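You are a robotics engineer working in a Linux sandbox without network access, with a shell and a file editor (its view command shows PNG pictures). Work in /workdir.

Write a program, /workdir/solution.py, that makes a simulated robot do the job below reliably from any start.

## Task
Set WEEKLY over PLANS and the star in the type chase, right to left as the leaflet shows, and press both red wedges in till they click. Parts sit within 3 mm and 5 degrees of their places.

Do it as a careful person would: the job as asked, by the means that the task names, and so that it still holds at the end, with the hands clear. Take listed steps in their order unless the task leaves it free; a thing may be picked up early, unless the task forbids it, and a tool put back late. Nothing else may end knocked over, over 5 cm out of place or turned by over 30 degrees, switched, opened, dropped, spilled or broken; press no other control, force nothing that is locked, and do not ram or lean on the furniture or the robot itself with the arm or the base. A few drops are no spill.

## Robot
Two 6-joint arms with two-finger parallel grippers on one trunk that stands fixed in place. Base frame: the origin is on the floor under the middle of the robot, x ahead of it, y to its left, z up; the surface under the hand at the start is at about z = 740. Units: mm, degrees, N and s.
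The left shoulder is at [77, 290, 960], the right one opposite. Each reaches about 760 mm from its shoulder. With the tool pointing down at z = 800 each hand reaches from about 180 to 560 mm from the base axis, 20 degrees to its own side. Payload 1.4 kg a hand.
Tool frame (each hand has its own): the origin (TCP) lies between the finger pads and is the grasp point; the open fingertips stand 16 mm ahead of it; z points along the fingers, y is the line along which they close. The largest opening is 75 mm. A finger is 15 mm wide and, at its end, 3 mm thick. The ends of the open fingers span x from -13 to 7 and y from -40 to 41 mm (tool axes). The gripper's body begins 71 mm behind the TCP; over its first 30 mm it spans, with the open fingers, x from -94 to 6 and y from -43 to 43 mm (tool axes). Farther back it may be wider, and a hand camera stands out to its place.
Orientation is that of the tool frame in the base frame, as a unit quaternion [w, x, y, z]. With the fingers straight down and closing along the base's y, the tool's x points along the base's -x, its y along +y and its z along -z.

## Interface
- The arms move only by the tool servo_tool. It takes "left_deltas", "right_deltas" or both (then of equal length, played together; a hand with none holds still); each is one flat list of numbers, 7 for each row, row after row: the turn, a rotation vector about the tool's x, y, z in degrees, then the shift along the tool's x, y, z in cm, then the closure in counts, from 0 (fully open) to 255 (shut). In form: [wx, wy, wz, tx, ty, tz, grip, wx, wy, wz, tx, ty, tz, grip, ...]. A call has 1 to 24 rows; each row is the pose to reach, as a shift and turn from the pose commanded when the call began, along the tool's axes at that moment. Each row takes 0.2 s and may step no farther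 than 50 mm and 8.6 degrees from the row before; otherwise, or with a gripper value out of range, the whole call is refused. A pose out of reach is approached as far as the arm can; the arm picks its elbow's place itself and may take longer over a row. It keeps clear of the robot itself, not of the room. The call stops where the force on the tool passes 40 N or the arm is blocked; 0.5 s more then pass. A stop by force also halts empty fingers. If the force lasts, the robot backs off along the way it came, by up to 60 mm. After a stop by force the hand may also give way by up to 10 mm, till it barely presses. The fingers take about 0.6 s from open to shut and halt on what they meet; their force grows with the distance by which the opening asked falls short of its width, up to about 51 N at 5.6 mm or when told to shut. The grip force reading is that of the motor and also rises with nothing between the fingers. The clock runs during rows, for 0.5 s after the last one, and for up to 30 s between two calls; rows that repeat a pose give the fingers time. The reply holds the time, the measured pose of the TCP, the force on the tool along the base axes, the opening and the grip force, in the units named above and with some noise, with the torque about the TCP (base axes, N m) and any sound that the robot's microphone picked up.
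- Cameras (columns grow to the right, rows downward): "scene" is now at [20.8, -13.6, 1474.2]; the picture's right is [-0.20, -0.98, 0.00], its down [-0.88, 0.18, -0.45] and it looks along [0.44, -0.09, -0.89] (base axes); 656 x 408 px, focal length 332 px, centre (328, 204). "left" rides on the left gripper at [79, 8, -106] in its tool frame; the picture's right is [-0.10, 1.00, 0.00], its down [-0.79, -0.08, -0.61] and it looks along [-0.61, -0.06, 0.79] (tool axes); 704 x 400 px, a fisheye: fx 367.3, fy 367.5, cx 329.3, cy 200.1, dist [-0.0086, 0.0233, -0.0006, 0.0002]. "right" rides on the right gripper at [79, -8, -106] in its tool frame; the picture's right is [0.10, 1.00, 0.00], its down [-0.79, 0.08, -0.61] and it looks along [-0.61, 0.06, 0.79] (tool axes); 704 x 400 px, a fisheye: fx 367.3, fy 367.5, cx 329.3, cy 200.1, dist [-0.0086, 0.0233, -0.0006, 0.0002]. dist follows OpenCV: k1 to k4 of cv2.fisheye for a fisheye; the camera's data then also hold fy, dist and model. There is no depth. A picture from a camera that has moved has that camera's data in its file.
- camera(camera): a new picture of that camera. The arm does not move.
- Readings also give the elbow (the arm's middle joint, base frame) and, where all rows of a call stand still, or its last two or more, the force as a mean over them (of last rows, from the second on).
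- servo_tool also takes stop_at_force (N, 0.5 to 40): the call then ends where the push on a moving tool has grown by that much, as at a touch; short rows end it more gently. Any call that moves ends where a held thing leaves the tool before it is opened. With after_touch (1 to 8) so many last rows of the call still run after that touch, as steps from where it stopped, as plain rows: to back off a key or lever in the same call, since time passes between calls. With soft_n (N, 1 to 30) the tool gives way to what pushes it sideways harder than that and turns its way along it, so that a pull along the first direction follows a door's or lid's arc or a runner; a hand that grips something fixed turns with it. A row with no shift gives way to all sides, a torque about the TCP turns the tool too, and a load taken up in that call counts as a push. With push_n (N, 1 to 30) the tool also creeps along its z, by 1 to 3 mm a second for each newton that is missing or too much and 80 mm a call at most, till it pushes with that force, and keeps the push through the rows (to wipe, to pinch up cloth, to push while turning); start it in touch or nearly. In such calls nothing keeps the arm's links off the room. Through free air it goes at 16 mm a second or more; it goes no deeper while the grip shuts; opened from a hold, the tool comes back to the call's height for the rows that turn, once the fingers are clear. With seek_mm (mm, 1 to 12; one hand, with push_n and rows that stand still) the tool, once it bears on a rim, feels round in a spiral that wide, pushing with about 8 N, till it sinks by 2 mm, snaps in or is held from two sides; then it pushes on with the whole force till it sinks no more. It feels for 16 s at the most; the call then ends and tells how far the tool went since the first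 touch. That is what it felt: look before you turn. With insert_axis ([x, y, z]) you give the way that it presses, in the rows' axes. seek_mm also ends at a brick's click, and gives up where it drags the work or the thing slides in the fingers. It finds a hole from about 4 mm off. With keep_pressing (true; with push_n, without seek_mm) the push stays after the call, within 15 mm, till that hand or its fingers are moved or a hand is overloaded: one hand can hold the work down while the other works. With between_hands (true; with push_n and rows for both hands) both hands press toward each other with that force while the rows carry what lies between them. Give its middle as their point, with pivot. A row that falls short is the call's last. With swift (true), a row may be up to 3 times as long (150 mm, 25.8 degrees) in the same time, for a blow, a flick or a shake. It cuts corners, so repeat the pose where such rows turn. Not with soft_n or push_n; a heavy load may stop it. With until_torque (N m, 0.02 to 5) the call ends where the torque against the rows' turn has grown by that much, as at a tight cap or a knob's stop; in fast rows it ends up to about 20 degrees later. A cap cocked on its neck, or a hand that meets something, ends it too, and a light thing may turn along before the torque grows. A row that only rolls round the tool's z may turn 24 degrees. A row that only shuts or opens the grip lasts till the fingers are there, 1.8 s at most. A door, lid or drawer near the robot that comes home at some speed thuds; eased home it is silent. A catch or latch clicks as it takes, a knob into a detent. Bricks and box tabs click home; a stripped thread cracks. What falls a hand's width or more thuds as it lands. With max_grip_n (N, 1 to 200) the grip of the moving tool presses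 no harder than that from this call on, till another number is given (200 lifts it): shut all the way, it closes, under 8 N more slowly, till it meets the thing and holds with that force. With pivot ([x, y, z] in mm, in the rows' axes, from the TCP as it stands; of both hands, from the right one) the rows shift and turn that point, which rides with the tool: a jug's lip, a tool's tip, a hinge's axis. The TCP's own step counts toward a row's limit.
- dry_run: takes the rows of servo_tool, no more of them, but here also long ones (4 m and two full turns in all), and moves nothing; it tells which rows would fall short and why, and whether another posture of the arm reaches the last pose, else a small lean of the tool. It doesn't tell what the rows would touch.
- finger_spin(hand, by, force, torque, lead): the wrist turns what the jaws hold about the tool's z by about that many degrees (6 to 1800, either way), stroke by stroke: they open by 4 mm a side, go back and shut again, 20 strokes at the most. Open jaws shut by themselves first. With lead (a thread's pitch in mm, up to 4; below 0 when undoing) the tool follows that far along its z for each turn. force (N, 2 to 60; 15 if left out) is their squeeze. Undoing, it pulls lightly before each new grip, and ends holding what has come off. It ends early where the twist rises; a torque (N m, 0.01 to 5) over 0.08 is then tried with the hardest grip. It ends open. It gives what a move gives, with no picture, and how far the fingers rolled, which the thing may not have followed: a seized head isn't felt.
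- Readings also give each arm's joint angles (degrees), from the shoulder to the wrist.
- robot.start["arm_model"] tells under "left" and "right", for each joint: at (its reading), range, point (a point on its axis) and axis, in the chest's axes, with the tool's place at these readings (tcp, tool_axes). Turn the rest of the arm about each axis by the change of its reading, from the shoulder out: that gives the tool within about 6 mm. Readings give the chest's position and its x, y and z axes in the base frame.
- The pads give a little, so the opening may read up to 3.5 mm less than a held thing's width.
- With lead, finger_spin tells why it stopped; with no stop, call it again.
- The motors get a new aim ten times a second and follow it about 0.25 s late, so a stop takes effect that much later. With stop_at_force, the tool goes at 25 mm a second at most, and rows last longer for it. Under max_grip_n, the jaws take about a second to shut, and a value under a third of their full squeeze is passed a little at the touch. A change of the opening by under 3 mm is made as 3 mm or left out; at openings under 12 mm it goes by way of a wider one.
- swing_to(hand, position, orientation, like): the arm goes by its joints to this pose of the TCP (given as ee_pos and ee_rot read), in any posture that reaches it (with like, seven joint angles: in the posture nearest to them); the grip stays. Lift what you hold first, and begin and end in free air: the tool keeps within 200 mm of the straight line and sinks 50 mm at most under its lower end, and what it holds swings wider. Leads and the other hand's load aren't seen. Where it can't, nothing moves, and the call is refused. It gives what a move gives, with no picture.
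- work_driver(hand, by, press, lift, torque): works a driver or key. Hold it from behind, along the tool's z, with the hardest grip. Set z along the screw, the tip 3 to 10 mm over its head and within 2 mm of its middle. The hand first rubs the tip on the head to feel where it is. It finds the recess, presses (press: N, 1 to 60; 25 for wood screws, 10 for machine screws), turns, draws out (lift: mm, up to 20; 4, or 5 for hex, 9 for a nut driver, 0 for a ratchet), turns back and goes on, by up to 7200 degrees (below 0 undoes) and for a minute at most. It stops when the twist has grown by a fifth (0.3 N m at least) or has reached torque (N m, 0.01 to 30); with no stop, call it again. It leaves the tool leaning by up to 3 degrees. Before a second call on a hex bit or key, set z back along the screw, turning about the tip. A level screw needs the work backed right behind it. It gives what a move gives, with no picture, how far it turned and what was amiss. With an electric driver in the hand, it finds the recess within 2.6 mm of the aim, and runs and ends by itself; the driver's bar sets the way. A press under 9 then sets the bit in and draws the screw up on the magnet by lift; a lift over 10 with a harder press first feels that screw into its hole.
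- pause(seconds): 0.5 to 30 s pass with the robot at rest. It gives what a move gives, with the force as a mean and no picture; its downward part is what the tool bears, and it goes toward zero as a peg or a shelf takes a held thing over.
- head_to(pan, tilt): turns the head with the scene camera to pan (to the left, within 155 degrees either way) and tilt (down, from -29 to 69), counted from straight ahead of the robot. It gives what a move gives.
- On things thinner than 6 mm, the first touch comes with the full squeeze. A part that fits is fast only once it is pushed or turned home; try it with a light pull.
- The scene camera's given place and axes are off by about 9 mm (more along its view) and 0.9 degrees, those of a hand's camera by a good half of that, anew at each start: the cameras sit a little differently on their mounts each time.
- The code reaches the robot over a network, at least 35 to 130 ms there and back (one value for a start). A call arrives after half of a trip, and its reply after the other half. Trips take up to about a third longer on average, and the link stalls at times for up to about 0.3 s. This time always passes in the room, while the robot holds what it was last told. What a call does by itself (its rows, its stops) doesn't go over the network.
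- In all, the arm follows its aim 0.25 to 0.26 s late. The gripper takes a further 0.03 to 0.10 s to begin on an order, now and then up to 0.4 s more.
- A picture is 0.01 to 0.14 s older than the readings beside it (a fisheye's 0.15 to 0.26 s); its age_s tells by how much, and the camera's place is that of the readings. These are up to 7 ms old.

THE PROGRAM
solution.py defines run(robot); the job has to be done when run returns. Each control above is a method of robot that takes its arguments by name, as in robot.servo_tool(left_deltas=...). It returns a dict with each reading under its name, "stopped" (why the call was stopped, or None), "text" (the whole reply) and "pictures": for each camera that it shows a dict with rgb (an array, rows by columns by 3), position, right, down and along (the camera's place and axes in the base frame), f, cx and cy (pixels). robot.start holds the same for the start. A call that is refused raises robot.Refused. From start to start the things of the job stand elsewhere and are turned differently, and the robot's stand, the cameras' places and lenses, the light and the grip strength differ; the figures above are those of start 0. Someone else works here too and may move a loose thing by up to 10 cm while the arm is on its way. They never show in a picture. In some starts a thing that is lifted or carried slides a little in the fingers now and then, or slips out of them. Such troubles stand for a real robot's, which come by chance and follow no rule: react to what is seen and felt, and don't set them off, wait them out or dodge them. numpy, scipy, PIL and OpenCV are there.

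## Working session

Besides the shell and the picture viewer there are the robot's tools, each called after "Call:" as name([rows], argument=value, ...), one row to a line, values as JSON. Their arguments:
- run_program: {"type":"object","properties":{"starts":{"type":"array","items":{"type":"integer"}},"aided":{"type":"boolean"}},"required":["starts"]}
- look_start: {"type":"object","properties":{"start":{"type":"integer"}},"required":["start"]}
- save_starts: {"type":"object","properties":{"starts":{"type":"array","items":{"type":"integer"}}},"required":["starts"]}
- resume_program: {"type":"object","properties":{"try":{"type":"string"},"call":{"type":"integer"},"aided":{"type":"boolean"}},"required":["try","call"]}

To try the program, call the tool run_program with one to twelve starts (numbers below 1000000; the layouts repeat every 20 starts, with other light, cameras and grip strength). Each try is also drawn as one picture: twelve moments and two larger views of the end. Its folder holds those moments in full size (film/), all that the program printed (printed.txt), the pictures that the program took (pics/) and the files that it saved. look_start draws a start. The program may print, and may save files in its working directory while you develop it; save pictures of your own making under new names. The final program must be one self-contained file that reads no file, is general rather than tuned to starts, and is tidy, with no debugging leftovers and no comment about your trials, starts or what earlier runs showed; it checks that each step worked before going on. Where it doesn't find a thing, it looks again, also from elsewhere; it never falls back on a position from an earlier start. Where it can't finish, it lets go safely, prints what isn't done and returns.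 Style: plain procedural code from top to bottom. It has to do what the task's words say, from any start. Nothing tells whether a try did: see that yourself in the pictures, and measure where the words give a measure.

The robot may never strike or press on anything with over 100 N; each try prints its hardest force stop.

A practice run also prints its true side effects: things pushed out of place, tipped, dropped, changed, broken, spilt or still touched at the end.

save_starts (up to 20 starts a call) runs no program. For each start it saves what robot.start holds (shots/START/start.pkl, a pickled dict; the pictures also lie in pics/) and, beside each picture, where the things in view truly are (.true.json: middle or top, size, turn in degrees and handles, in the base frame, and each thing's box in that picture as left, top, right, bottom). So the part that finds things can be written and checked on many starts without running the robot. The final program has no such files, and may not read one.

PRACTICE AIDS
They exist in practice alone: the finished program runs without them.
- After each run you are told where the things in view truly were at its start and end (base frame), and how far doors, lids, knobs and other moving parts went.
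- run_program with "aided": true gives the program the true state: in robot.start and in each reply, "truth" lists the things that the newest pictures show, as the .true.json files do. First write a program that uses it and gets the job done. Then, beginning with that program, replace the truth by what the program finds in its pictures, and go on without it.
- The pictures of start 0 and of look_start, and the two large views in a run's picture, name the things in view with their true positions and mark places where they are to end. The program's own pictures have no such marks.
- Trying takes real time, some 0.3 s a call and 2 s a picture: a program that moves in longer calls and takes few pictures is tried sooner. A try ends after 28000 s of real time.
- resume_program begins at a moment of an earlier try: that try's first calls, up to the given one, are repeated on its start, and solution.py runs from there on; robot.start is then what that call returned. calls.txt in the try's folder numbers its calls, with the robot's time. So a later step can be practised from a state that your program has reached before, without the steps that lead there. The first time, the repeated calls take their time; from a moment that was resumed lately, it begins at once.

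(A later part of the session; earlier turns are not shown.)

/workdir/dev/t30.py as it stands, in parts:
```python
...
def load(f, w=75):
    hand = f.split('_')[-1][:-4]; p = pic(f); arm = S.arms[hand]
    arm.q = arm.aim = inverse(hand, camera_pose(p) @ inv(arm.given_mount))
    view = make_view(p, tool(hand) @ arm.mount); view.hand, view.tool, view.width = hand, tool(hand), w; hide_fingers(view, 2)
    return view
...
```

View /workdir/v/a.png

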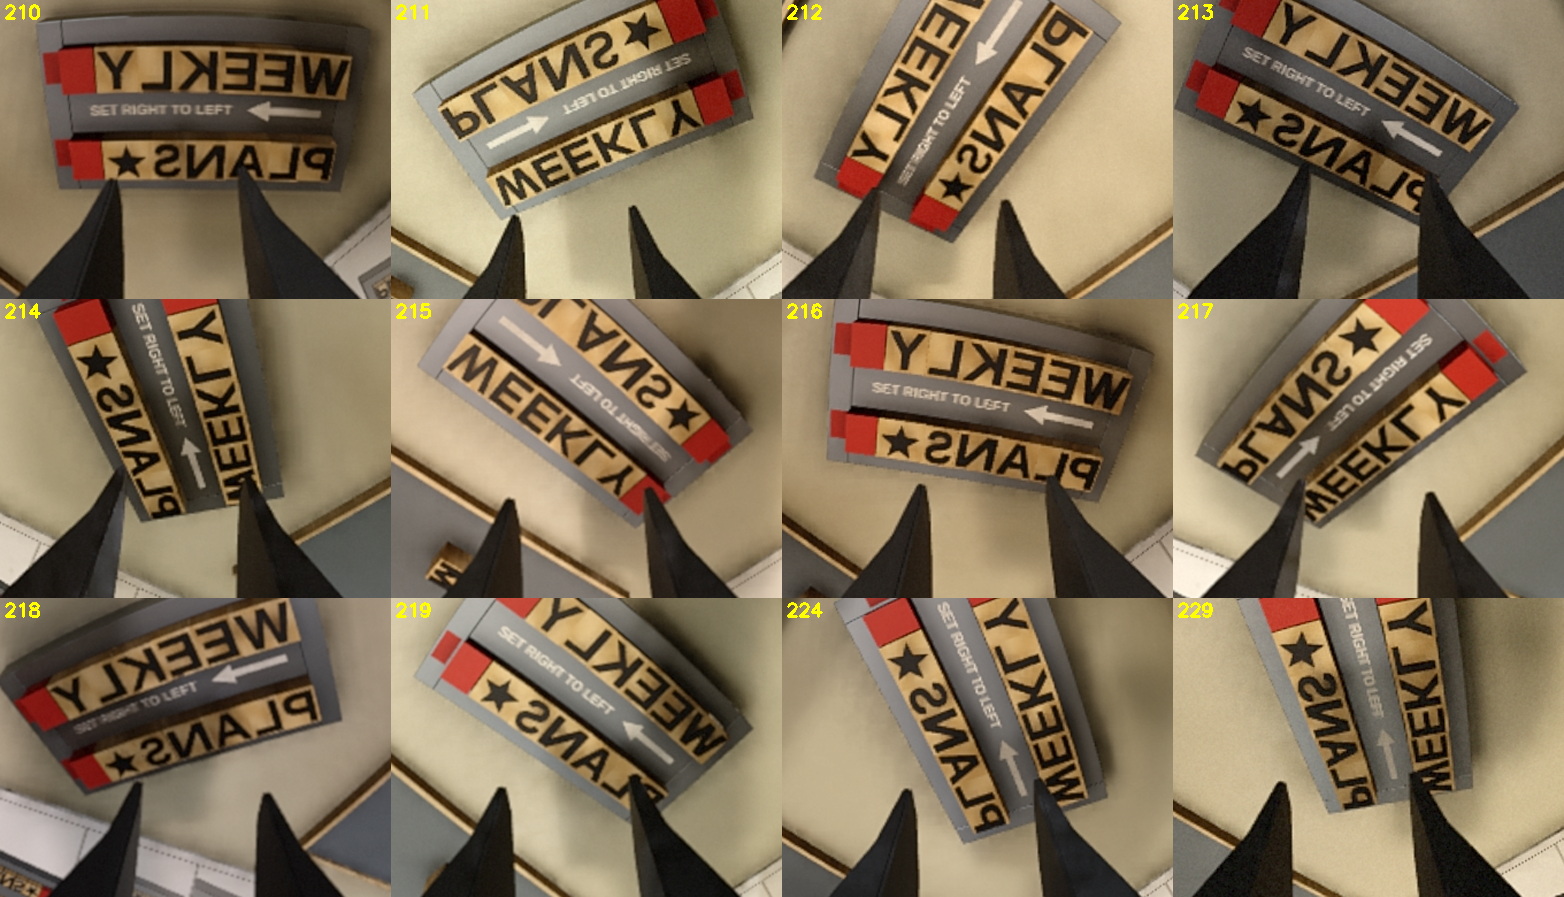

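Call:
run_program(starts=[300,301,302,303,305,306,307,308,309,323])

```text
start 300: the program ran to its end; ended at 893 s after 452 calls; force stops 0; side effects: none; picture: runs/031_start300/film.png
truly, at the start (base frame, mm): type chase middle [412.0, -48.0, 750.0], turned -42.0 degrees; letter w type block middle [539.0, 335.0, 758.0], turned 117.0 degrees; letter e type block middle [409.0, -375.0, 758.0], turned -176.0 degrees; letter e type block middle [440.0, 332.0, 758.0], turned -119.0 degrees; letter k type block middle [366.0, -456.0, 758.0], turned 9.0 degrees; letter l type block middle [385.0, -334.0, 758.0], turned 100.0 degrees; letter y type block middle [333.0, 221.0, 758.0], turned -103.0 degrees; letter p type block middle [500.0, 161.0, 758.0], turned -67.0 degrees; letter l type block middle [486.0, -333.0, 758.0], turned -128.0 degrees; letter a type block middle [289.0, -317.0, 752.0], turned 96.0 degrees; letter n type block middle [388.0, 234.0, 758.0], turned -15.0 degrees; letter s type block middle [338.0, -234.0, 758.0], turned -124.0 degrees; star type block middle [547.0, 133.0, 758.0], turned 164.0 degrees; locking wedge middle [398.0, 344.0, 756.0], turned 134.0 degrees; locking wedge middle [347.0, 177.0, 756.0], turned 90.0 degrees; letter t type block middle [363.0, 305.0, 758.0], turned -93.0 degrees
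truly, at the end (base frame, mm): type chase middle [444.0, 108.0, 761.0], turned -34.0 degrees; letter w type block middle [508.0, 96.0, 773.0], turned -34.0 degrees; letter e type block middle [488.0, 109.0, 773.0], turned -34.0 degrees; letter e type block middle [472.0, 120.0, 773.0], turned -34.0 degrees; letter k type block middle [455.0, 132.0, 773.0], turned -34.0 degrees; letter l type block middle [437.0, 143.0, 773.0], turned -34.0 degrees; letter y type block middle [421.0, 155.0, 773.0], turned -34.0 degrees; letter p type block middle [483.0, 50.0, 772.0], turned -34.0 degrees; letter l type block middle [467.0, 61.0, 772.0], turned -34.0 degrees; letter a type block middle [450.0, 73.0, 772.0], turned -34.0 degrees; letter n type block middle [431.0, 86.0, 773.0], turned -34.0 degrees; letter s type block middle [413.0, 98.0, 773.0], turned -34.0 degrees; star type block middle [395.0, 110.0, 773.0], turned -34.0 degrees; locking wedge middle [382.0, 226.0, 756.0], turned -144.0 degrees; locking wedge middle [347.0, 178.0, 756.0], turned 91.0 degrees; letter r type block middle [368.0, -417.0, 758.0], turned -86.0 degrees
Stopped: the chase is not to be seen.
Not done: the wedge of WEEKLY is not seen in its place.
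Not done: the wedge of PLANS* is not seen in its place.
Not done: 0 of the 2 wedges are locked.

start 301: the program ran to its end; ended at 912 s after 438 calls; force stops 0; side effects: none; picture: runs/031_start301/film.png
truly, at the start (base frame, mm): type chase middle [389.0, -29.0, 750.0], turned -55.0 degrees; letter w type block middle [331.0, 335.0, 758.0], turned -27.0 degrees; letter e type block middle [445.0, -384.0, 758.0], turned 150.0 degrees; letter e type block middle [434.0, 385.0, 758.0], turned 119.0 degrees; letter k type block middle [310.0, -370.0, 758.0], turned -78.0 degrees; letter l type block middle [237.0, -214.0, 758.0], turned 97.0 degrees; letter y type block middle [333.0, 174.0, 758.0], turned 97.0 degrees; letter p type block middle [398.0, 340.0, 758.0], turned 21.0 degrees; letter l type block middle [309.0, -317.0, 758.0], turned 8.0 degrees; letter a type block middle [354.0, -344.0, 758.0], turned 121.0 degrees; letter n type block middle [357.0, 245.0, 758.0], turned -25.0 degrees; letter s type block middle [393.0, -275.0, 758.0], turned 40.0 degrees; star type block middle [353.0, 383.0, 758.0], turned -36.0 degrees; locking wedge middle [266.0, 233.0, 756.0], turned 163.0 degrees; locking wedge middle [221.0, 206.0, 756.0], turned 141.0 degrees; letter m type block middle [345.0, -223.0, 758.0], turned -91.0 degrees
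truly, at the end (base frame, mm): type chase middle [388.0, -29.0, 750.0], turned -56.0 degrees; letter w type block middle [444.0, -65.0, 762.0], turned -56.0 degrees; letter e type block middle [431.0, -44.0, 762.0], turned -56.0 degrees; letter e type block middle [419.0, -28.0, 762.0], turned -56.0 degrees; letter k type block middle [407.0, -11.0, 762.0], turned -56.0 degrees; letter l type block middle [393.0, -82.0, 762.0], turned -56.0 degrees; letter y type block middle [385.0, 22.0, 762.0], turned -56.0 degrees; letter p type block middle [403.0, -98.0, 762.0], turned -56.0 degrees; letter l type block middle [396.0, 6.0, 762.0], turned -56.0 degrees; letter a type block middle [381.0, -65.0, 762.0], turned -56.0 degrees; letter n type block middle [367.0, -45.0, 762.0], turned -55.0 degrees; letter s type block middle [355.0, -28.0, 762.0], turned -55.0 degrees; star type block middle [343.0, -9.0, 762.0], turned -55.0 degrees; locking wedge middle [330.0, 10.0, 761.0], turned 124.0 degrees; locking wedge middle [373.0, 39.0, 761.0], turned -55.0 degrees; letter r type block middle [267.0, -367.0, 758.0], turned -86.0 degrees
Both lines are set and locked.

start 302: the program ran to its end; ended at 1017 s after 476 calls; force stops 0; side effects: none; picture: runs/031_start302/film.png
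truly, at the start (base frame, mm): type chase middle [349.0, -45.0, 750.0], turned -110.0 degrees; letter w type block middle [372.0, 280.0, 758.0], turned -113.0 degrees; letter e type block middle [378.0, -411.0, 758.0], turned -77.0 degrees; letter e type block middle [313.0, 124.0, 758.0], turned -15.0 degrees; letter k type block middle [333.0, -325.0, 758.0], turned -23.0 degrees; letter l type block middle [449.0, -402.0, 758.0], turned 37.0 degrees; letter y type block middle [461.0, 210.0, 758.0], turned 7.0 degrees; letter p type block middle [454.0, 251.0, 758.0], turned 159.0 degrees; letter l type block middle [319.0, -416.0, 758.0], turned 113.0 degrees; letter a type block middle [439.0, -300.0, 758.0], turned -73.0 degrees; letter n type block middle [317.0, 291.0, 758.0], turned 77.0 degrees; letter s type block middle [234.0, -450.0, 758.0], turned 110.0 degrees; star type block middle [432.0, 332.0, 758.0], turned -54.0 degrees; locking wedge middle [279.0, 162.0, 756.0], turned -6.0 degrees; locking wedge middle [234.0, 133.0, 756.0], turned 31.0 degrees; letter r type block middle [272.0, -428.0, 758.0], turned -80.0 degrees
truly, at the end (base frame, mm): type chase middle [348.0, -44.0, 750.0], turned -110.0 degrees; letter w type block middle [288.0, 48.0, 752.0], turned -140.0 degrees; letter e type block middle [347.0, 127.0, 758.0], turned -50.0 degrees; letter e type block middle [260.0, 14.0, 752.0], turned 100.0 degrees; letter k type block middle [263.0, -7.0, 752.0], turned 100.0 degrees; letter l type block middle [271.0, -154.0, 752.0], turned 100.0 degrees; letter y type block middle [378.0, -38.0, 762.0], turned -111.0 degrees; letter p type block middle [454.0, 251.0, 758.0], turned 159.0 degrees; letter l type block middle [319.0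, -416.0, 758.0], turned 113.0 degrees; letter a type block middle [439.0, -300.0, 758.0], turned -73.0 degrees; letter n type block middle [317.0, 291.0, 758.0], turned 77.0 degrees; letter s type block middle [234.0, -450.0, 758.0], turned 110.0 degrees; star type block middle [432.0, 332.0, 758.0], turned -54.0 degrees; locking wedge middle [279.0, 162.0, 756.0], turned -6.0 degrees; locking wedge middle [234.0, 133.0, 756.0], turned 31.0 degrees; letter r type block middle [272.0, -428.0, 758.0], turned -80.0 degrees
Stopped: the Y is not to be found.
Not done: the Y of WEEKLY is not seen in its place.
Not done: the P of PLANS* is not seen in its place.
Not done: the L of PLANS* is not seen in its place.
Not done: the A of PLANS* is not seen in its place.
Not done: the N of PLANS* is not seen in its place.
Not done: the S of PLANS* is not seen in its place.
Not done: the * of PLANS* is not seen in its place.
Not done: the wedge of WEEKLY is not seen in its place.
Not done: the wedge of PLANS* is not seen in its place.
Not done: 0 of the 2 wedges are locked.

start 303: the program ran to its end; ended at 877 s after 444 calls; force stops 0; side effects: none; picture: runs/031_start303/film.png
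truly, at the start (base frame, mm): type chase middle [278.0, 25.0, 750.0], turned 55.0 degrees; letter w type block middle [317.0, 431.0, 758.0], turned 62.0 degrees; letter e type block middle [382.0, -230.0, 758.0], turned 84.0 degrees; letter e type block middle [289.0, 227.0, 758.0], turned 116.0 degrees; letter k type block middle [289.0, -297.0, 758.0], turned 142.0 degrees; letter l type block middle [400.0, -179.0, 758.0], turned -19.0 degrees; letter y type block middle [453.0, 376.0, 758.0], turned -129.0 degrees; letter p type block middle [465.0, 309.0, 758.0], turned 71.0 degrees; letter l type block middle [224.0, -193.0, 758.0], turned 45.0 degrees; letter a type block middle [335.0, -278.0, 758.0], turned -139.0 degrees; letter n type block middle [417.0, 324.0, 758.0], turned -67.0 degrees; letter s type block middle [276.0, -173.0, 758.0], turned -177.0 degrees; star type block middle [337.0, 309.0, 758.0], turned 6.0 degrees; locking wedge middle [291.0, 345.0, 756.0], turned -131.0 degrees; locking wedge middle [270.0, 264.0, 756.0], turned -86.0 degrees; first type tray middle [344.0, 340.0, 745.0], turned -86.0 degrees
truly, at the end (base frame, mm): type chase middle [316.0, 25.0, 750.0], turned 56.0 degrees; letter w type block middle [329.0, 90.0, 762.0], turned 56.0 degrees; letter e type block middle [315.0, 70.0, 762.0], turned 56.0 degrees; letter e type block middle [304.0, 54.0, 762.0], turned 56.0 degrees; letter k type block middle [293.0, 36.0, 762.0], turned 56.0 degrees; letter l type block middle [281.0, 20.0, 762.0], turned 56.0 degrees; letter y type block middle [269.0, 3.0, 762.0], turned 56.0 degrees; letter p type block middle [374.0, 64.0, 762.0], turned 56.0 degrees; letter l type block middle [363.0, 48.0, 762.0], turned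 56.0 degrees; letter a type block middle [352.0, 31.0, 762.0], turned 56.0 degrees; letter n type block middle [338.0, 11.0, 762.0], turned -124.0 degrees; letter s type block middle [326.0, -6.0, 762.0], turned 56.0 degrees; star type block middle [314.0, -25.0, 762.0], turned 56.0 degrees; locking wedge middle [301.0, -44.0, 761.0], turned -124.0 degrees; locking wedge middle [258.0, -14.0, 761.0], turned 56.0 degrees; letter t type block middle [261.0, 407.0, 758.0], turned -91.0 degrees
Both lines are set and locked.

start 305: the program ran to its end; ended at 881 s after 470 calls; force stops 0; side effects: none; picture: runs/031_start305/film.png
truly, at the start (base frame, mm): type chase middle [402.0, -39.0, 750.0], turned 173.0 degrees; letter w type block middle [300.0, 256.0, 758.0], turned 31.0 degrees; letter e type block middle [497.0, -321.0, 758.0], turned -126.0 degrees; letter e type block middle [474.0, 315.0, 758.0], turned -115.0 degrees; letter k type block middle [351.0, -452.0, 758.0], turned -1.0 degrees; letter l type block middle [424.0, -472.0, 758.0], turned 141.0 degrees; letter y type block middle [402.0, 171.0, 758.0], turned -115.0 degrees; letter p type block middle [378.0, 242.0, 758.0], turned -116.0 degrees; letter l type block middle [299.0, -257.0, 758.0], turned -71.0 degrees; letter a type block middle [450.0, -412.0, 758.0], turned 5.0 degrees; letter n type block middle [470.0, 147.0, 758.0], turned 16.0 degrees; letter s type block middle [260.0, -422.0, 758.0], turned 148.0 degrees; star type block middle [460.0, 101.0, 758.0], turned -144.0 degrees; locking wedge middle [320.0, 185.0, 756.0], turned 75.0 degrees; locking wedge middle [306.0, 123.0, 756.0], turned 129.0 degrees; letter m type block middle [377.0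, -293.0, 758.0], turned -90.0 degrees
truly, at the end (base frame, mm): type chase middle [402.0, -39.0, 750.0], turned 173.0 degrees; letter w type block middle [339.0, -58.0, 762.0], turned 173.0 degrees; letter e type block middle [363.0, -61.0, 762.0], turned 173.0 degrees; letter e type block middle [383.0, -63.0, 762.0], turned 173.0 degrees; letter k type block middle [403.0, -66.0, 762.0], turned 173.0 degrees; letter l type block middle [360.0, -8.0, 762.0], turned 173.0 degrees; letter y type block middle [444.0, -70.0, 762.0], turned 173.0 degrees; letter p type block middle [341.0, -5.0, 762.0], turned 173.0 degrees; letter l type block middle [424.0, -68.0, 762.0], turned 173.0 degrees; letter a type block middle [381.0, -10.0, 762.0], turned 173.0 degrees; letter n type block middle [405.0, -13.0, 762.0], turned -7.0 degrees; letter s type block middle [425.0, -15.0, 762.0], turned 173.0 degrees; star type block middle [448.0, -19.0, 762.0], turned 173.0 degrees; locking wedge middle [471.0, -21.0, 761.0], turned -7.0 degrees; locking wedge middle [464.0, -73.0, 761.0], turned -7.0 degrees; letter r type block middle [303.0, -439.0, 758.0], turned -84.0 degrees
Both lines are set and locked.

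start 306: the program ran to its end; ended at 934 s after 500 calls; force stops 0; side effects: none; picture: runs/031_start306/film.png
truly, at the start (base frame, mm): type chase middle [460.0, 31.0, 750.0], turned -171.0 degrees; letter w type block middle [345.0, 285.0, 758.0], turned 24.0 degrees; letter e type block middle [411.0, -320.0, 758.0], turned 8.0 degrees; letter e type block middle [472.0, 356.0, 758.0], turned -111.0 degrees; letter k type block middle [473.0, -379.0, 758.0], turned -125.0 degrees; letter l type block middle [404.0, -204.0, 758.0], turned 4.0 degrees; letter y type block middle [550.0, 208.0, 758.0], turned -40.0 degrees; letter p type block middle [524.0, 259.0, 758.0], turned 174.0 degrees; letter l type block middle [539.0, -217.0, 758.0], turned 24.0 degrees; letter a type block middle [408.0, -270.0, 758.0], turned 16.0 degrees; letter n type block middle [419.0, 342.0, 758.0], turned -170.0 degrees; letter s type block middle [499.0, -216.0, 758.0], turned -169.0 degrees; star type block middle [510.0, 217.0, 758.0], turned -98.0 degrees; locking wedge middle [396.0, 288.0, 756.0], turned -122.0 degrees; locking wedge middle [419.0, 193.0, 756.0], turned -58.0 degrees; letter r type block middle [369.0, -369.0, 758.0], turned -82.0 degrees
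truly, at the end (base frame, mm): type chase middle [460.0, 32.0, 750.0], turned -170.0 degrees; letter w type block middle [405.0, -4.0, 762.0], turned -170.0 degrees; letter e type block middle [448.0, 4.0, 762.0], turned -170.0 degrees; letter e type block middle [429.0, 0.0, 762.0], turned -170.0 degrees; letter k type block middle [469.0, 7.0, 762.0], turned -170.0 degrees; letter l type block middle [411.0, 50.0, 762.0], turned -170.0 degrees; letter y type block middle [509.0, 14.0, 762.0], turned -170.0 degrees; letter p type block middle [392.0, 47.0, 762.0], turned -170.0 degrees; letter l type block middle [489.0, 11.0, 762.0], turned -170.0 degrees; letter a type block middle [432.0, 54.0, 762.0], turned -170.0 degrees; letter n type block middle [455.0, 58.0, 762.0], turned -170.0 degrees; letter s type block middle [476.0, 62.0, 762.0], turned -170.0 degrees; star type block middle [498.0, 65.0, 762.0], turned -170.0 degrees; locking wedge middle [521.0, 69.0, 761.0], turned -171.0 degrees; locking wedge middle [529.0, 17.0, 761.0], turned 10.0 degrees; letter t type block middle [367.0, 353.0, 758.0], turned -100.0 degrees
Both lines are set and locked.

start 307: the program ran to its end; ended at 1231 s after 618 calls; force stops 0; side effects: none; picture: runs/031_start307/film.png
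truly, at the start (base frame, mm): type chase middle [375.0, -50.0, 750.0], turned 170.0 degrees; letter w type block middle [440.0, 277.0, 758.0], turned 87.0 degrees; letter e type block middle [497.0, -468.0, 758.0], turned -29.0 degrees; letter e type block middle [413.0, 321.0, 758.0], turned 40.0 degrees; letter k type block middle [348.0, -369.0, 758.0], turned 5.0 degrees; letter l type block middle [500.0, -280.0, 758.0], turned -68.0 degrees; letter y type block middle [426.0, 163.0, 758.0], turned -13.0 degrees; letter p type block middle [424.0, 55.0, 752.0], turned 88.0 degrees; letter l type block middle [557.0, -380.0, 758.0], turned -50.0 degrees; letter a type block middle [468.0, -387.0, 758.0], turned -2.0 degrees; letter n type block middle [555.0, 282.0, 758.0], turned 96.0 degrees; letter s type block middle [562.0, -196.0, 749.0], turned 85.0 degrees; star type block middle [503.0, 258.0, 758.0], turned -33.0 degrees; locking wedge middle [392.0, 218.0, 756.0], turned -76.0 degrees; locking wedge middle [386.0, 128.0, 756.0], turned 40.0 degrees; letter r type block middle [363.0, -437.0, 758.0], turned -84.0 degrees
truly, at the end (base frame, mm): type chase middle [375.0, -50.0, 750.0], turned 170.0 degrees; letter w type block middle [311.0, -65.0, 762.0], turned 170.0 degrees; letter e type block middle [335.0, -69.0, 762.0], turned 170.0 degrees; letter e type block middle [354.0, -73.0, 762.0], turned 170.0 degrees; letter k type block middle [375.0, -76.0, 762.0], turned 170.0 degrees; letter l type block middle [395.0, -80.0, 762.0], turned 170.0 degrees; letter y type block middle [414.0, -83.0, 762.0], turned 170.0 degrees; letter p type block middle [316.0, -13.0, 762.0], turned 170.0 degrees; letter l type block middle [335.0, -16.0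, 762.0], turned 170.0 degrees; letter a type block middle [355.0, -20.0, 762.0], turned 170.0 degrees; letter n type block middle [378.0, -24.0, 762.0], turned -10.0 degrees; letter s type block middle [399.0, -28.0, 762.0], turned 170.0 degrees; star type block middle [421.0, -31.0, 762.0], turned 170.0 degrees; locking wedge middle [435.0, -87.0, 761.0], turned -11.0 degrees; locking wedge middle [444.0, -36.0, 761.0], turned -10.0 degrees; letter r type block middle [363.0, -437.0, 758.0], turned -84.0 degrees
Both lines are set and locked.

start 308: the program ran to its end; ended at 926 s after 498 calls; force stops 0; side effects: none; picture: runs/031_start308/film.png
truly, at the start (base frame, mm): type chase middle [472.0, -39.0, 750.0], turned 147.0 degrees; letter w type block middle [430.0, 204.0, 758.0], turned -156.0 degrees; letter e type block middle [490.0, -420.0, 758.0], turned -95.0 degrees; letter e type block middle [491.0, 164.0, 758.0], turned -67.0 degrees; letter k type block middle [547.0, -314.0, 758.0], turned 165.0 degrees; letter l type block middle [435.0, -190.0, 758.0], turned -98.0 degrees; letter y type block middle [345.0, 161.0, 758.0], turned -91.0 degrees; letter p type block middle [500.0, 315.0, 758.0], turned 36.0 degrees; letter l type block middle [389.0, -212.0, 758.0], turned -65.0 degrees; letter a type block middle [459.0, -362.0, 758.0], turned -128.0 degrees; letter n type block middle [505.0, 240.0, 758.0], turned -114.0 degrees; letter s type block middle [589.0, -304.0, 758.0], turned -13.0 degrees; star type block middle [578.0, 147.0, 758.0], turned -142.0 degrees; locking wedge middle [424.0, 292.0, 756.0], turned -2.0 degrees; locking wedge middle [417.0, 127.0, 756.0], turned -117.0 degrees; letter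 m type block middle [491.0, -242.0, 758.0], turned -99.0 degrees
truly, at the end (base frame, mm): type chase middle [470.0, -40.0, 750.0], turned 146.0 degrees; letter w type block middle [406.0, -28.0, 762.0], turned 146.0 degrees; letter e type block middle [426.0, -42.0, 762.0], turned 146.0 degrees; letter e type block middle [442.0, -52.0, 762.0], turned 146.0 degrees; letter k type block middle [460.0, -64.0, 762.0], turned 146.0 degrees; letter l type block middle [477.0, -76.0, 762.0], turned 146.0 degrees; letter y type block middle [493.0, -87.0, 762.0], turned 146.0 degrees; letter p type block middle [431.0, 18.0, 762.0], turned 146.0 degrees; letter l type block middle [447.0, 7.0, 762.0], turned 146.0 degrees; letter a type block middle [464.0, -5.0, 762.0], turned 146.0 degrees; letter n type block middle [484.0, -18.0, 762.0], turned 146.0 degrees; letter s type block middle [501.0, -30.0, 762.0], turned 146.0 degrees; star type block middle [520.0, -42.0, 762.0], turned 146.0 degrees; locking wedge middle [539.0, -55.0, 761.0], turned -33.0 degrees; locking wedge middle [511.0, -98.0, 761.0], turned 147.0 degrees; letter r type block middle [393.0, -374.0, 758.0], turned -94.0 degrees
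Both lines are set and locked.

start 309: the program ran to its end; ended at 845 s after 424 calls; force stops 0; side effects: none; picture: runs/031_start309/film.png
truly, at the start (base frame, mm): type chase middle [393.0, -19.0, 750.0], turned -34.0 degrees; letter w type block middle [448.0, 207.0, 758.0], turned -155.0 degrees; letter e type block middle [527.0, -359.0, 758.0], turned 46.0 degrees; letter e type block middle [470.0, 273.0, 758.0], turned -165.0 degrees; letter k type block middle [354.0, -311.0, 758.0], turned 152.0 degrees; letter l type block middle [395.0, -269.0, 758.0], turned 77.0 degrees; letter y type block middle [517.0, 382.0, 758.0], turned 113.0 degrees; letter p type block middle [338.0, 301.0, 758.0], turned 59.0 degrees; letter l type block middle [308.0, -341.0, 758.0], turned 0.0 degrees; letter a type block middle [389.0, -420.0, 758.0], turned -171.0 degrees; letter n type block middle [495.0, 321.0, 758.0], turned -139.0 degrees; letter s type block middle [451.0, -394.0, 758.0], turned -3.0 degrees; star type block middle [554.0, 251.0, 758.0], turned -145.0 degrees; locking wedge middle [295.0, 205.0, 750.0], turned 14.0 degrees; locking wedge middle [403.0, 198.0, 756.0], turned -39.0 degrees; letter t type block middle [345.0, 344.0, 758.0], turned -84.0 degrees
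truly, at the end (base frame, mm): type chase middle [393.0, -20.0, 750.0], turned -34.0 degrees; letter w type block middle [457.0, -33.0, 762.0], turned -34.0 degrees; letter e type block middle [437.0, -18.0, 762.0], turned -34.0 degrees; letter e type block middle [421.0, -7.0, 762.0], turned -34.0 degrees; letter k type block middle [404.0, 5.0, 762.0], turned -34.0 degrees; letter l type block middle [387.0, 16.0, 762.0], turned -34.0 degrees; letter y type block middle [370.0, 27.0, 762.0], turned -34.0 degrees; letter p type block middle [431.0, -78.0, 762.0], turned -34.0 degrees; letter l type block middle [415.0, -67.0, 762.0], turned -35.0 degrees; letter a type block middle [398.0, -55.0, 762.0], turned -35.0 degrees; letter n type block middle [378.0, -42.0, 762.0], turned 145.0 degrees; letter s type block middle [361.0, -30.0, 762.0], turned -34.0 degrees; star type block middle [343.0, -17.0, 762.0], turned -34.0 degrees; locking wedge middle [353.0, 39.0, 761.0], turned -33.0 degrees; locking wedge middle [324.0, -4.0, 761.0], turned -35.0 degrees; letter r type block middle [348.0, -399.0, 758.0], turned -92.0 degrees
Both lines are set and locked.

start 323: the program ran to its end; ended at 1046 s after 509 calls; force stops 0; side effects: none; picture: runs/031_start323/film.png
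truly, at the start (base frame, mm): type chase middle [278.0, 25.0, 750.0], turned 55.0 degrees; letter w type block middle [317.0, 431.0, 758.0], turned 62.0 degrees; letter e type block middle [382.0, -230.0, 758.0], turned 84.0 degrees; letter e type block middle [289.0, 227.0, 758.0], turned 116.0 degrees; letter k type block middle [289.0, -297.0, 758.0], turned 142.0 degrees; letter l type block middle [400.0, -179.0, 758.0], turned -19.0 degrees; letter y type block middle [453.0, 376.0, 758.0], turned -129.0 degrees; letter p type block middle [465.0, 309.0, 758.0], turned 71.0 degrees; letter l type block middle [224.0, -193.0, 758.0], turned 45.0 degrees; letter a type block middle [335.0, -278.0, 758.0], turned -139.0 degrees; letter n type block middle [417.0, 324.0, 758.0], turned -67.0 degrees; letter s type block middle [276.0, -173.0, 758.0], turned -177.0 degrees; star type block middle [337.0, 309.0, 758.0], turned 6.0 degrees; locking wedge middle [291.0, 345.0, 756.0], turned -131.0 degrees; locking wedge middle [270.0, 264.0, 756.0], turned -86.0 degrees; first type tray middle [344.0, 340.0, 745.0], turned -86.0 degrees
truly, at the end (base frame, mm): type chase middle [308.0, 24.0, 750.0], turned 54.0 degrees; letter w type block middle [322.0, 88.0, 762.0], turned 54.0 degrees; letter e type block middle [308.0, 69.0, 762.0], turned 54.0 degrees; letter e type block middle [297.0, 53.0, 762.0], turned 54.0 degrees; letter k type block middle [284.0, 36.0, 762.0], turned 55.0 degrees; letter l type block middle [272.0, 19.0, 762.0], turned 55.0 degrees; letter y type block middle [260.0, 3.0, 762.0], turned 54.0 degrees; letter p type block middle [367.0, 61.0, 762.0], turned 54.0 degrees; letter l type block middle [355.0, 46.0, 762.0], turned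 54.0 degrees; letter a type block middle [343.0, 29.0, 762.0], turned 54.0 degrees; letter n type block middle [329.0, 10.0, 762.0], turned 54.0 degrees; letter s type block middle [317.0, -7.0, 762.0], turned 54.0 degrees; star type block middle [304.0, -26.0, 762.0], turned 54.0 degrees; locking wedge middle [291.0, -44.0, 761.0], turned -125.0 degrees; locking wedge middle [248.0, -14.0, 761.0], turned 54.0 degrees; letter t type block middle [261.0, 407.0, 758.0], turned -91.0 degrees
Both lines are set and locked.
```

```bash
cd /workdir; head -3 runs/031_start300/calls.txt | cut -c1-250; ls runs/031_start300/pics/*.png | sed 's/.*\///' | sort -n | tail -22 | tr '\n' ' '; echo; tail -75 runs/031_start300/calls.txt | cut -c1-150 | head -62
```

```text
1 0.8 s swing_to
2 1.6 s swing_to
3 5.5 s servo_tool
340_right.png 350_right.png 355_left.png 362_left.png 374_left.png 381_right.png 389_right.png 398_right.png 406_left.png 424_left.png 430_right.png 437_right.png 447_right.png 450_right.png 454_left.png 456_left.png 465_left.png 484_left.png 489_scene.png 491_scene.png 493_scene.png 500_left.png 
378 753.5 s servo_tool
379 758.2 s servo_tool
380 760.4 s servo_tool
381 760.5 s camera
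382 762.3 s servo_tool
383 764.0 s servo_tool
384 765.4 s servo_tool
385 767.0 s servo_tool
386 771.6 s servo_tool
387 776.1 s servo_tool
388 776.2 s camera
389 778.1 s servo_tool
390 779.9 s servo_tool
391 781.7 s servo_tool
392 785.2 s servo_tool
393 787.4 s servo_tool
394 788.6 s servo_tool
395 790.0 s servo_tool
396 792.3 s servo_tool
397 792.4 s camera
398 797.2 s servo_tool
399 798.8 s servo_tool
400 798.9 s camera
401 802.8 s servo_tool
402 806.0 s servo_tool
403 809.2 s servo_tool
404 809.3 s camera
405 813.8 s servo_tool
406 813.9 s camera
407 815.9 s servo_tool
408 817.5 s servo_tool
409 818.7 s servo_tool
410 820.0 s servo_tool
411 821.4 s servo_tool
412 823.0 s servo_tool
413 826.6 s servo_tool
414 826.8 s camera
415 828.6 s servo_tool
416 829.8 s servo_tool
417 831.4 s servo_tool
418 832.8 s servo_tool
419 834.6 s servo_tool
420 838.1 s servo_tool
421 839.7 s servo_tool
422 841.3 s servo_tool
423 843.0 s servo_tool
424 844.6 s servo_tool
425 846.2 s servo_tool
426 848.0 s servo_tool
427 849.2 s servo_tool
428 851.6 s servo_tool
429 853.0 s servo_tool
430 855.5 s servo_tool
431 856.4 s swing_to
432 858.2 s servo_tool
433 858.3 s camera
434 860.2 s servo_tool
435 863.9 s servo_tool
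436 867.1 s servo_tool
437 868.2 s head_to
438 868.4 s camera
439 869.8 s head_to
```

```bash
cd /workdir; cat > dev/mont.py <<'EOF'
import sys, glob, cv2, numpy as np
run, a, b = sys.argv[1], int(sys.argv[2]), int(sys.argv[3]); k = float(sys.argv[4]) if len(sys.argv) > 4 else .5
fs = sorted(glob.glob(run + '/pics/*.png'), key=lambda f: int(f.split('/')[-1].split('_')[0]))
fs = [f for f in fs if a <= int(f.split('/')[-1].split('_')[0]) <= b]
ims = []
for f in fs:
    im = cv2.resize(cv2.imread(f), (int(704 * k), int(400 * k)), interpolation=cv2.INTER_AREA)
    im = np.clip(255 * (im / 255.) ** .75, 0, 255).astype(np.uint8)
    cv2.putText(im, f.split('/')[-1][:-4], (4, 16), 0, .55, (0, 255, 255), 2); ims.append(im)
n = int(1420 / (704 * k))
while len(ims) % n: ims.append(ims[0] * 0)
cv2.imwrite('/workdir/v/a.png', np.vstack([np.hstack(ims[i:i + n]) for i in range(0, len(ims), n)]))
EOF
python3 dev/mont.py runs/031_start300 385 452
```

```text
(no output)
```

View /workdir/v/a.png

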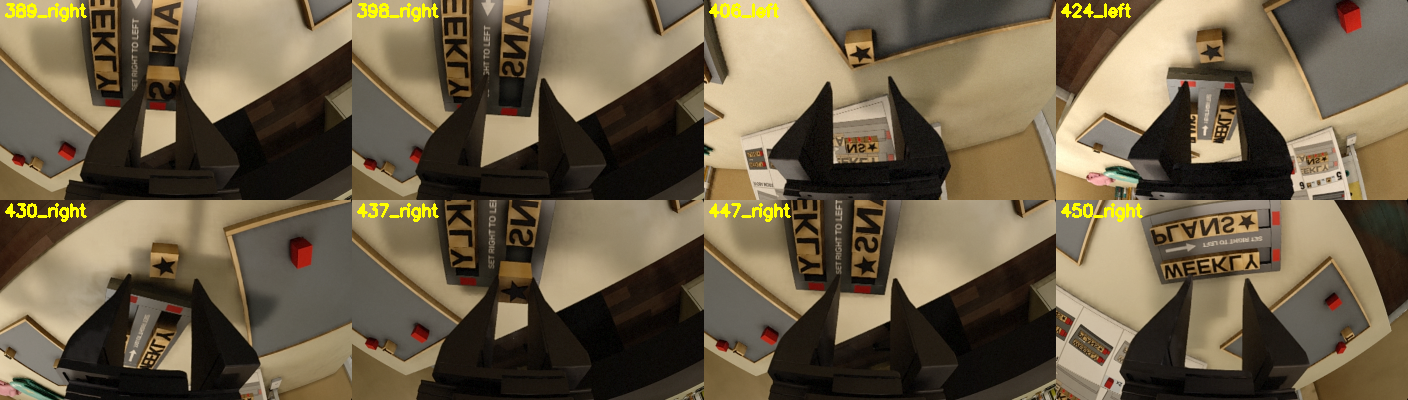

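```bash
cd /workdir; python3 dev/mont.py runs/031_start300 450 500 .66; python3 - <<'EOF'
import json, glob, numpy as np
np.set_printoptions(precision=0, suppress=True)
for n in (450, 454, 456, 465, 484, 500):
    f = glob.glob('runs/031_start300/pics/%d_*.json' % n)[0]; p = json.load(open(f)); print(f[-16:], np.array(p['position']), np.round(p['along'], 2).tolist())
EOF
```

```text
s/450_right.json [ 348. -104.  989.] [0.43, 0.44, -0.79]
cs/454_left.json [304. 315. 907.] [0.73, 0.07, -0.68]
cs/456_left.json [342. 410. 920.] [0.37, -0.47, -0.8]
cs/465_left.json [320.  80. 930.] [0.4, -0.41, -0.82]
cs/484_left.json [313.  45. 921.] [0.44, -0.44, -0.78]
cs/500_left.json [324. 174. 929.] [0.44, 0.38, -0.82]
```

View /workdir/v/a.png

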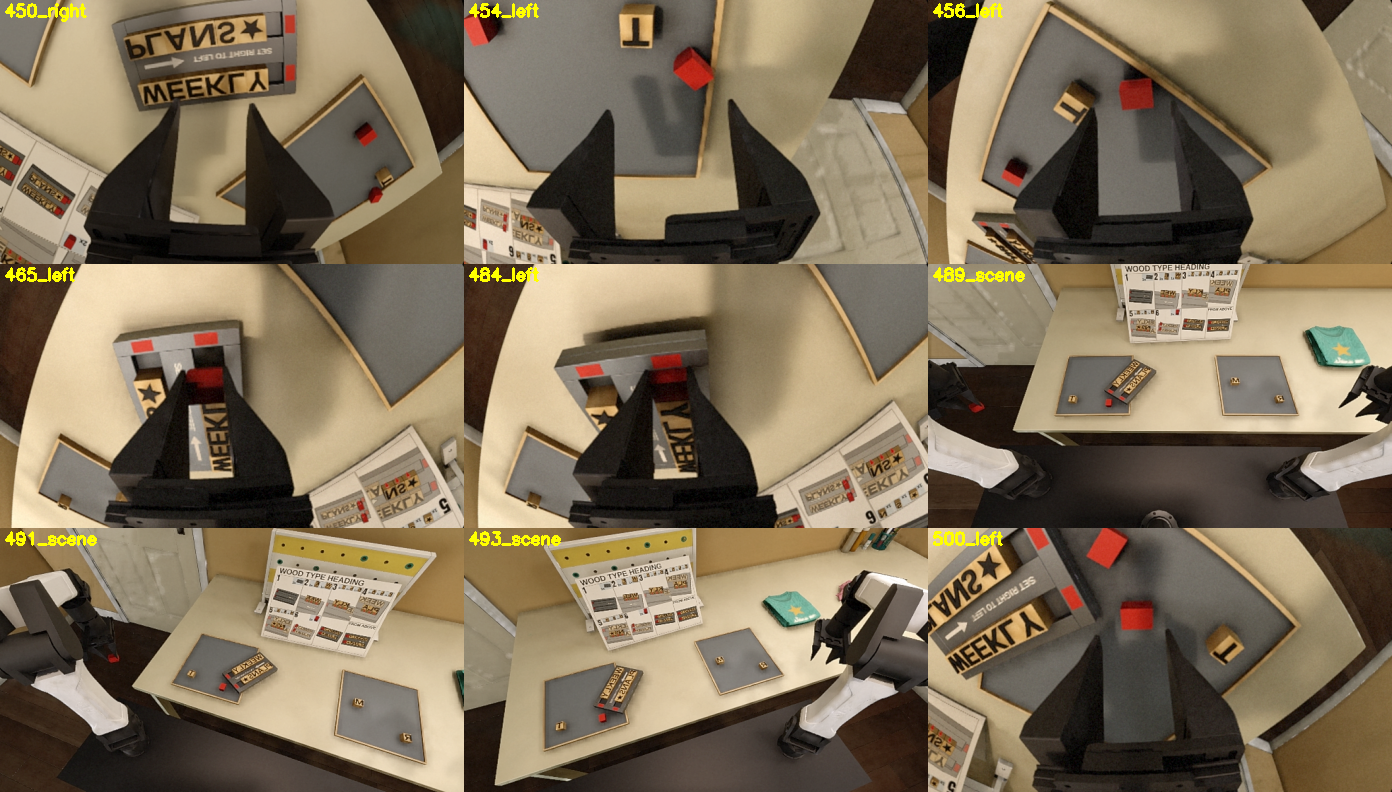

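```bash
cd /workdir; sed -n '/^def take_readings/,$p' src/p1.py
```

```text
def take_readings(reply):
    for hand, arm in S.arms.items():
        arm.q = inverse(hand, read_pose(reply, hand))
        arm.width = reply[hand + '_width']
    S.reply = reply
    listen(reply)


def link_angles(hand):
    arm = S.arms[hand]
    return arm.q + PLAY * np.clip(arm.aim - arm.q, -1, 1)


def tool(hand):
    return true_tool(hand, link_angles(hand), S.arms[hand].error)


def send(hand, aims, **options):
    """Commands the joint angles one after the other, in as many rows and calls as they need."""
    arm = S.arms[hand]
    steps = []
    for a, b in zip([arm.aim] + aims, aims):
        step = twist(inv(forward(hand, a)) @ forward(hand, b))
        count = 1 + int(max(norm(step[:3]) / 8.2, norm(step[3:]) / 47))
        steps += [a + (b - a) * (i + 1) / count for i in range(count)]
    for first in range(0, len(steps), 20):
        origin, rows = inv(forward(hand, arm.aim)), []
        for aim in steps[first:first + 20]:
            v = twist(origin @ forward(hand, aim))
            rows += [*v[:3].tolist(), *(v[3:] / 10).tolist(), arm.grip]
        reply = S.robot.servo_tool(**{hand + '_deltas': rows}, **options)
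        take_readings(reply)
        arm.aim, arm.still = aim, len(steps) > 2 and np.allclose(steps[-3], aim)
        if reply['stopped'] or any('out of reach' in key for key in reply):
            arm.aim, arm.stopped_at = arm.q, tool(hand)
            if not reply['stopped']:
                find_command(hand)
            arm.lost = True
            return False
    return True


def drive(hand, path, hold=2, start=None, leans=None):
    """Takes the joints along a path; each command leads its joint by what friction holds it back."""
    arm = S.arms[hand]
    last = link_angles(hand) if start is None else start
    lead, aims = np.clip(arm.aim - SAG - arm.q, -FRICTION, FRICTION) * .5, []
    for q, lean in zip(path, leans or itertools.repeat(0)):
        moving = abs(q - last) > .04
        lead = np.where(moving, FRICTION * np.sign(q - last), lead)
        last = np.where(moving, q, last)
        aims.append(np.clip(q - PLAY * np.clip(lead + lean, -1, 1) + lead + lean + SAG, JOINT_LOW - 4, JOINT_HIGH + 4))
    return send(hand, aims + aims[-1:] * hold)


def glide(hand, goals, step=10., hold=2, start=None):
    """Moves the tool in straight lines through the goals, by about step mm a row."""
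    last, path = tool(hand) if start is None else start, []
    for goal in goals:
        v = twist(inv(last) @ goal)
        count = 1 + int(max(norm(v[:3]) / 4, norm(v[3:]) / step))
        path += [joints_for(hand, last @ pose(v * (i + 1) / count)) for i in range(count)]
        last = goal
    return drive(hand, path, hold, None if start is None else joints_for(hand, start))


def lean_for(hand, q, point, force):
    """How far the commands have to lie beyond the joint angles for a point (tool axes) to push with a force."""
    points = np.array([place(true_tool(hand, q + e, S.arms[hand].error), point) for e in np.eye(7, 6) * .1])
    return (points[:6] - points[6]) / np.radians(.1) @ force / STIFFNESS


def bear(hand, stages, point, rows=3):
    """Takes the tool from the first stage (pose, force) through the others, pushing at a point (tool axes)."""
    path, leans = [], []
    for (a, first), (b, second) in zip(stages, stages[1:]):
        for t in np.arange(1, rows + 1) / rows:
            path.append(joints_for(hand, a @ pose(twist(inv(a) @ b) * t)))
            leans.append(lean_for(hand, path[-1], point, first + (second - first) * t))
    return drive(hand, path, 2, joints_for(hand, stages[0][0]), leans)


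def travel(hand, goal):
    """Takes the tool to a pose above the work by its joints, keeping it at its height and off the robot."""
    arm = S.arms[hand]
    here = tool(hand)
    a, b = link_angles(hand), joints_for(hand, goal)
    count = 3 + int(max(abs(b - a).max() / 6, norm(goal[:3, 3] - here[:3, 3]) / 35))
    path = []
    for t in (1 - np.cos(np.linspace(0, np.pi, count + 1)[1:])) / 2:
        m = true_tool(hand, a + (b - a) * t, arm.error)
        m[2, 3] = here[2, 3] + (goal[2, 3] - here[2, 3]) * t
        for dx, dz in sorted(itertools.product(range(0, 90, 10), range(0, 50, 10)), key=sum):
            if t > .999 or strain(hand, shift(dx, 0, dz) @ m) < np.inf:
                m = shift(dx, 0, dz) @ m
                break
        path.append(joints_for(hand, m))
    drive(hand, path, hold=3)
    if arm.lost or abs(arm.aim - arm.q).max() > 3.2:
        find_command(hand)
        drive(hand, [link_angles(hand) + (b - link_angles(hand)) * t for t in (.3, .7, 1)], hold=3)


def find_command(hand):
    """After a stop the commanded pose is unknown; this sets it to where the tool is."""
    arm = S.arms[hand]
    here = read_pose(S.reply, hand)
    try:
        take_readings(S.robot.swing_to(hand=hand, position=S.reply[hand + '_ee_pos'],
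                                       orientation=S.reply[hand + '_ee_rot'], like=S.reply[hand + '_joint angles']))
        arm.aim, arm.lost = inverse(hand, here), False
    except S.robot.Refused:
        pass


def settle(hand, goal, within, tries=5):
    """Corrects the tool's pose till it is within the given errors: turn, then x, y and z of the tool."""
    arm, within, urge = S.arms[hand], np.r_[2., 2., within], np.zeros(6)
    for _ in range(tries):
        q, back = link_angles(hand), inv(tool(hand))
        miss = twist(back @ goal) / within
        if (abs(miss) < 1).all():
            return
        rates = np.stack([twist(back @ true_tool(hand, q + .1 * e, arm.error)) / .1 / within for e in np.eye(6)], 1)
        options = []
        for chosen in list(itertools.product((0, 1), repeat=6))[1:]:  # each joint that moves brings its own scatter
            change = np.linalg.lstsq(rates * chosen, miss, rcond=None)[0]
            options.append((norm(rates @ change - miss) ** 2 + (.2 * norm(rates * chosen)) ** 2, change))
        change = min(options, key=lambda option: option[0])[1]
        urge = np.where(urge * change > 1e-6, urge, 0)
        drive(hand, [q + change], leans=[urge])
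        urge = np.where((link_angles(hand) - q) * change < .3 * change ** 2, np.clip(urge + change / 2, -.6, .6), 0)


def grip_count(width):
    return int(round(255 * (1 - width / 75)))


def open_to(hand, width, rows=2):
    arm = S.arms[hand]
    arm.grip = grip_count(width)
    send(hand, [arm.aim] * rows)
```

```bash
cd /workdir; cat src/mk.sh; ls src dev | tr '\n' ' '; cat src/x0.py 2>/dev/null | head -80
```

```text
cd /workdir/src; cat p[0-9].py dbg.py $1 > ../solution.py; python3 -m pyflakes ../solution.py 2>/dev/null | head; python3 -c "import ast;ast.parse(open('../solution.py').read())"
dev: a.txt b.txt blk.py cal.pkl cam.py chasefits.pkl e1.py e2.py e3.py e4.py fing.pkl gly.pkl gly0.py ins.py kin.py lay.py m1.py m10.py m11.py m12.py m13.py m14.py m15.py m16.py m17.py m18.py m19.py m2.py m20.py m21.py m22.py m23.py m24.py m3.py m4.py m5.py m6.py m7.py m8.py m9.py mont.py obs.pkl obs2.pkl s.sh sm.py sub.py t1.py t10.py t11.py t12.py t2.py t20.py t21.py t22.py t23.py t24.py t25.py t26.py t27.py t28.py t29.py t3.py t30.py t31.py t32.py t33.py t34.py t35.py t4.py t5.py t6.py t7.py t8.py t9.py tops.pkl trk.py vw.py xlib.py  src: dbg.py mk.sh mkfinal.py p1.py p2.py p3.py p4.py p5.py p6.py x1.py x10.py x2.py x3.py x4.py x5.py x6.py x7.py x8.py x9.py 
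```

```bash
cd /workdir; cat src/dbg.py; grep -n "def listen" -A14 src/p1.py; cat > solution.py <<'EOF'
import numpy as np
def run(robot):
    def show(r):
        print(r['text'][:900])
        for t in r.get('truth', []):
            if any(k in t['name'] for k in ('wedge', 'chase', 'letter y', 'letter w')): print({k: v for k, v in t.items() if k != 'box'})
    show(robot.start)
    robot.head_to(pan=0, tilt=63)
    r = robot.camera(camera='left'); show(r)
EOF
```

```text
import pickle, traceback
np.set_printoptions(precision=1, suppress=True, linewidth=200)
NOTES, PICS, SNAPS = [], [], True
def note(*a):
    NOTES.append('%6.1f #%d p%d ' % (S.reply['time_s'], Logged.calls, len(PICS)) + ' '.join('%.2f' % x if isinstance(x, (float, np.floating)) else str(x) for x in a))
class Logged:
    calls = 0
    def __init__(self, robot): self.r, self.start, self.Refused = robot, robot.start, robot.Refused
    def __getattr__(self, name):
        def f(**kw):
            r = getattr(self.r, name)(**kw); Logged.calls += 1
            odd = [l for l in r['text'].split('\n') if not l.startswith(('left_', 'right_', 'time_s', 'chest', 'head', 'left joints', 'right joints', 'truth', 'stops so far'))]
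            if name != 'camera' and hasattr(S, 'reply') and (r['stopped'] or odd): note('!!', name, r['stopped'], str(odd)[:200])
            if 'truth' in r and r['truth']: S.truth = r['truth']
            return r
        return f
_make_view = make_view
def pack(v):
    return dict(lens={k: x for k, x in v.lens.items() if k != 'rgb'}, jpg=cv2.imencode('.png', v.lens['rgb'])[1], camera=v.camera,
        **{k: getattr(v, k) for k in ('hand', 'q', 'tool', 'width', 'extra') if hasattr(v, k)})
def make_view(picture, camera):
    if len(PICS) > 2: PICS[-3] = pack(PICS[-3])
    v = _make_view(picture, camera); PICS.append(v); return v
def dump():
    open('notes.txt', 'w').write('\n'.join(NOTES) + '\n')
    for a in S.arms.values(): a.open_view = SimpleNamespace(**{k: x for k, x in vars(getattr(a, 'open_view', a)).items() if k not in ('rgb', 'light')})
    pickle.dump(dict(views=[v if isinstance(v, dict) else pack(v) for v in PICS], arms={h: vars(a) for h, a in S.arms.items()}), open('views.pkl', 'wb'))

def tname(t):
    n = t['name'].replace('letter ', '').replace(' type block', '').replace('locking ', '')
    return '*' if n == 'star' else n.upper() if len(n) == 1 else n
def tpose(t): return shift(*t['centre']) @ turn(2, t['yaw'])
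def truth_of(name, m):
    T = [t for t in getattr(S, 'truth', []) if tname(t) == name]
    if not T: return ''
    t = min(T, key=lambda t: norm(m[:3, 3] - t['centre']))
    return 'T[%s tilt %s]' % (twist(inv(m) @ tpose(t))[2:], t['tilt'])
def truth_in_chase(name, home):
    C = [t for t in getattr(S, 'truth', []) if tname(t) == 'type chase']
    return truth_of(name, raised(tpose(C[0]), 10) @ home) if C else ''
_run = run
def run(robot):
    try: _run(Logged(robot))
    finally: dump()

def snap(tag):
    st = {k: v for k, v in vars(S).items() if k not in ('robot', 'reply', 'arms')}
    st['arms'] = {}
    if not SNAPS: return
    for h, a in S.arms.items():
        b = SimpleNamespace(**vars(a))
        if hasattr(a, 'open_view'):
            o = a.open_view
            b.open_view = SimpleNamespace(lens={k: x for k, x in o.lens.items() if k != 'rgb'}, hidden=o.hidden, room=o.room.astype(np.float16), camera=o.camera, hand=h)
        st['arms'][h] = b
    import gzip
    pickle.dump(st, gzip.open('snap_%s_%d.pkl.gz' % (tag, Logged.calls), 'wb', 1))
def unsnap(robot, path):
    import gzip
    vars(S).update(pickle.load(gzip.open(path)))
    S.robot = robot
    Logged.calls = int(path.split('_')[-1].split('.')[0])
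    take_readings(robot.start)
def resume(pattern):
    import glob
    global start_up, all_found
    def start_up(robot):
        unsnap(robot, glob.glob('/workdir/runs/' + pattern + '*')[0]); vars(S).setdefault('failures', []); vars(S).setdefault('mishap', False); vars(S).setdefault('locked', sum(n == WEDGE for n, _ in S.set.values()))
    all_found = lambda: True
160:def listen(reply):
161-    """Keeps count of the wedges that are locked: one snaps as it takes and pops as it comes free."""
162-    for sound in re.findall(r'\b(snap|pop)\b', reply['text']):
163-        S.locked = max(0, S.locked + (1 if sound == 'snap' else -1))
164-
165-
166-def take_readings(reply):
167-    for hand, arm in S.arms.items():
168-        arm.q = inverse(hand, read_pose(reply, hand))
169-        arm.width = reply[hand + '_width']
170-    S.reply = reply
171-    listen(reply)
172-
173-
174-def link_angles(hand):
```

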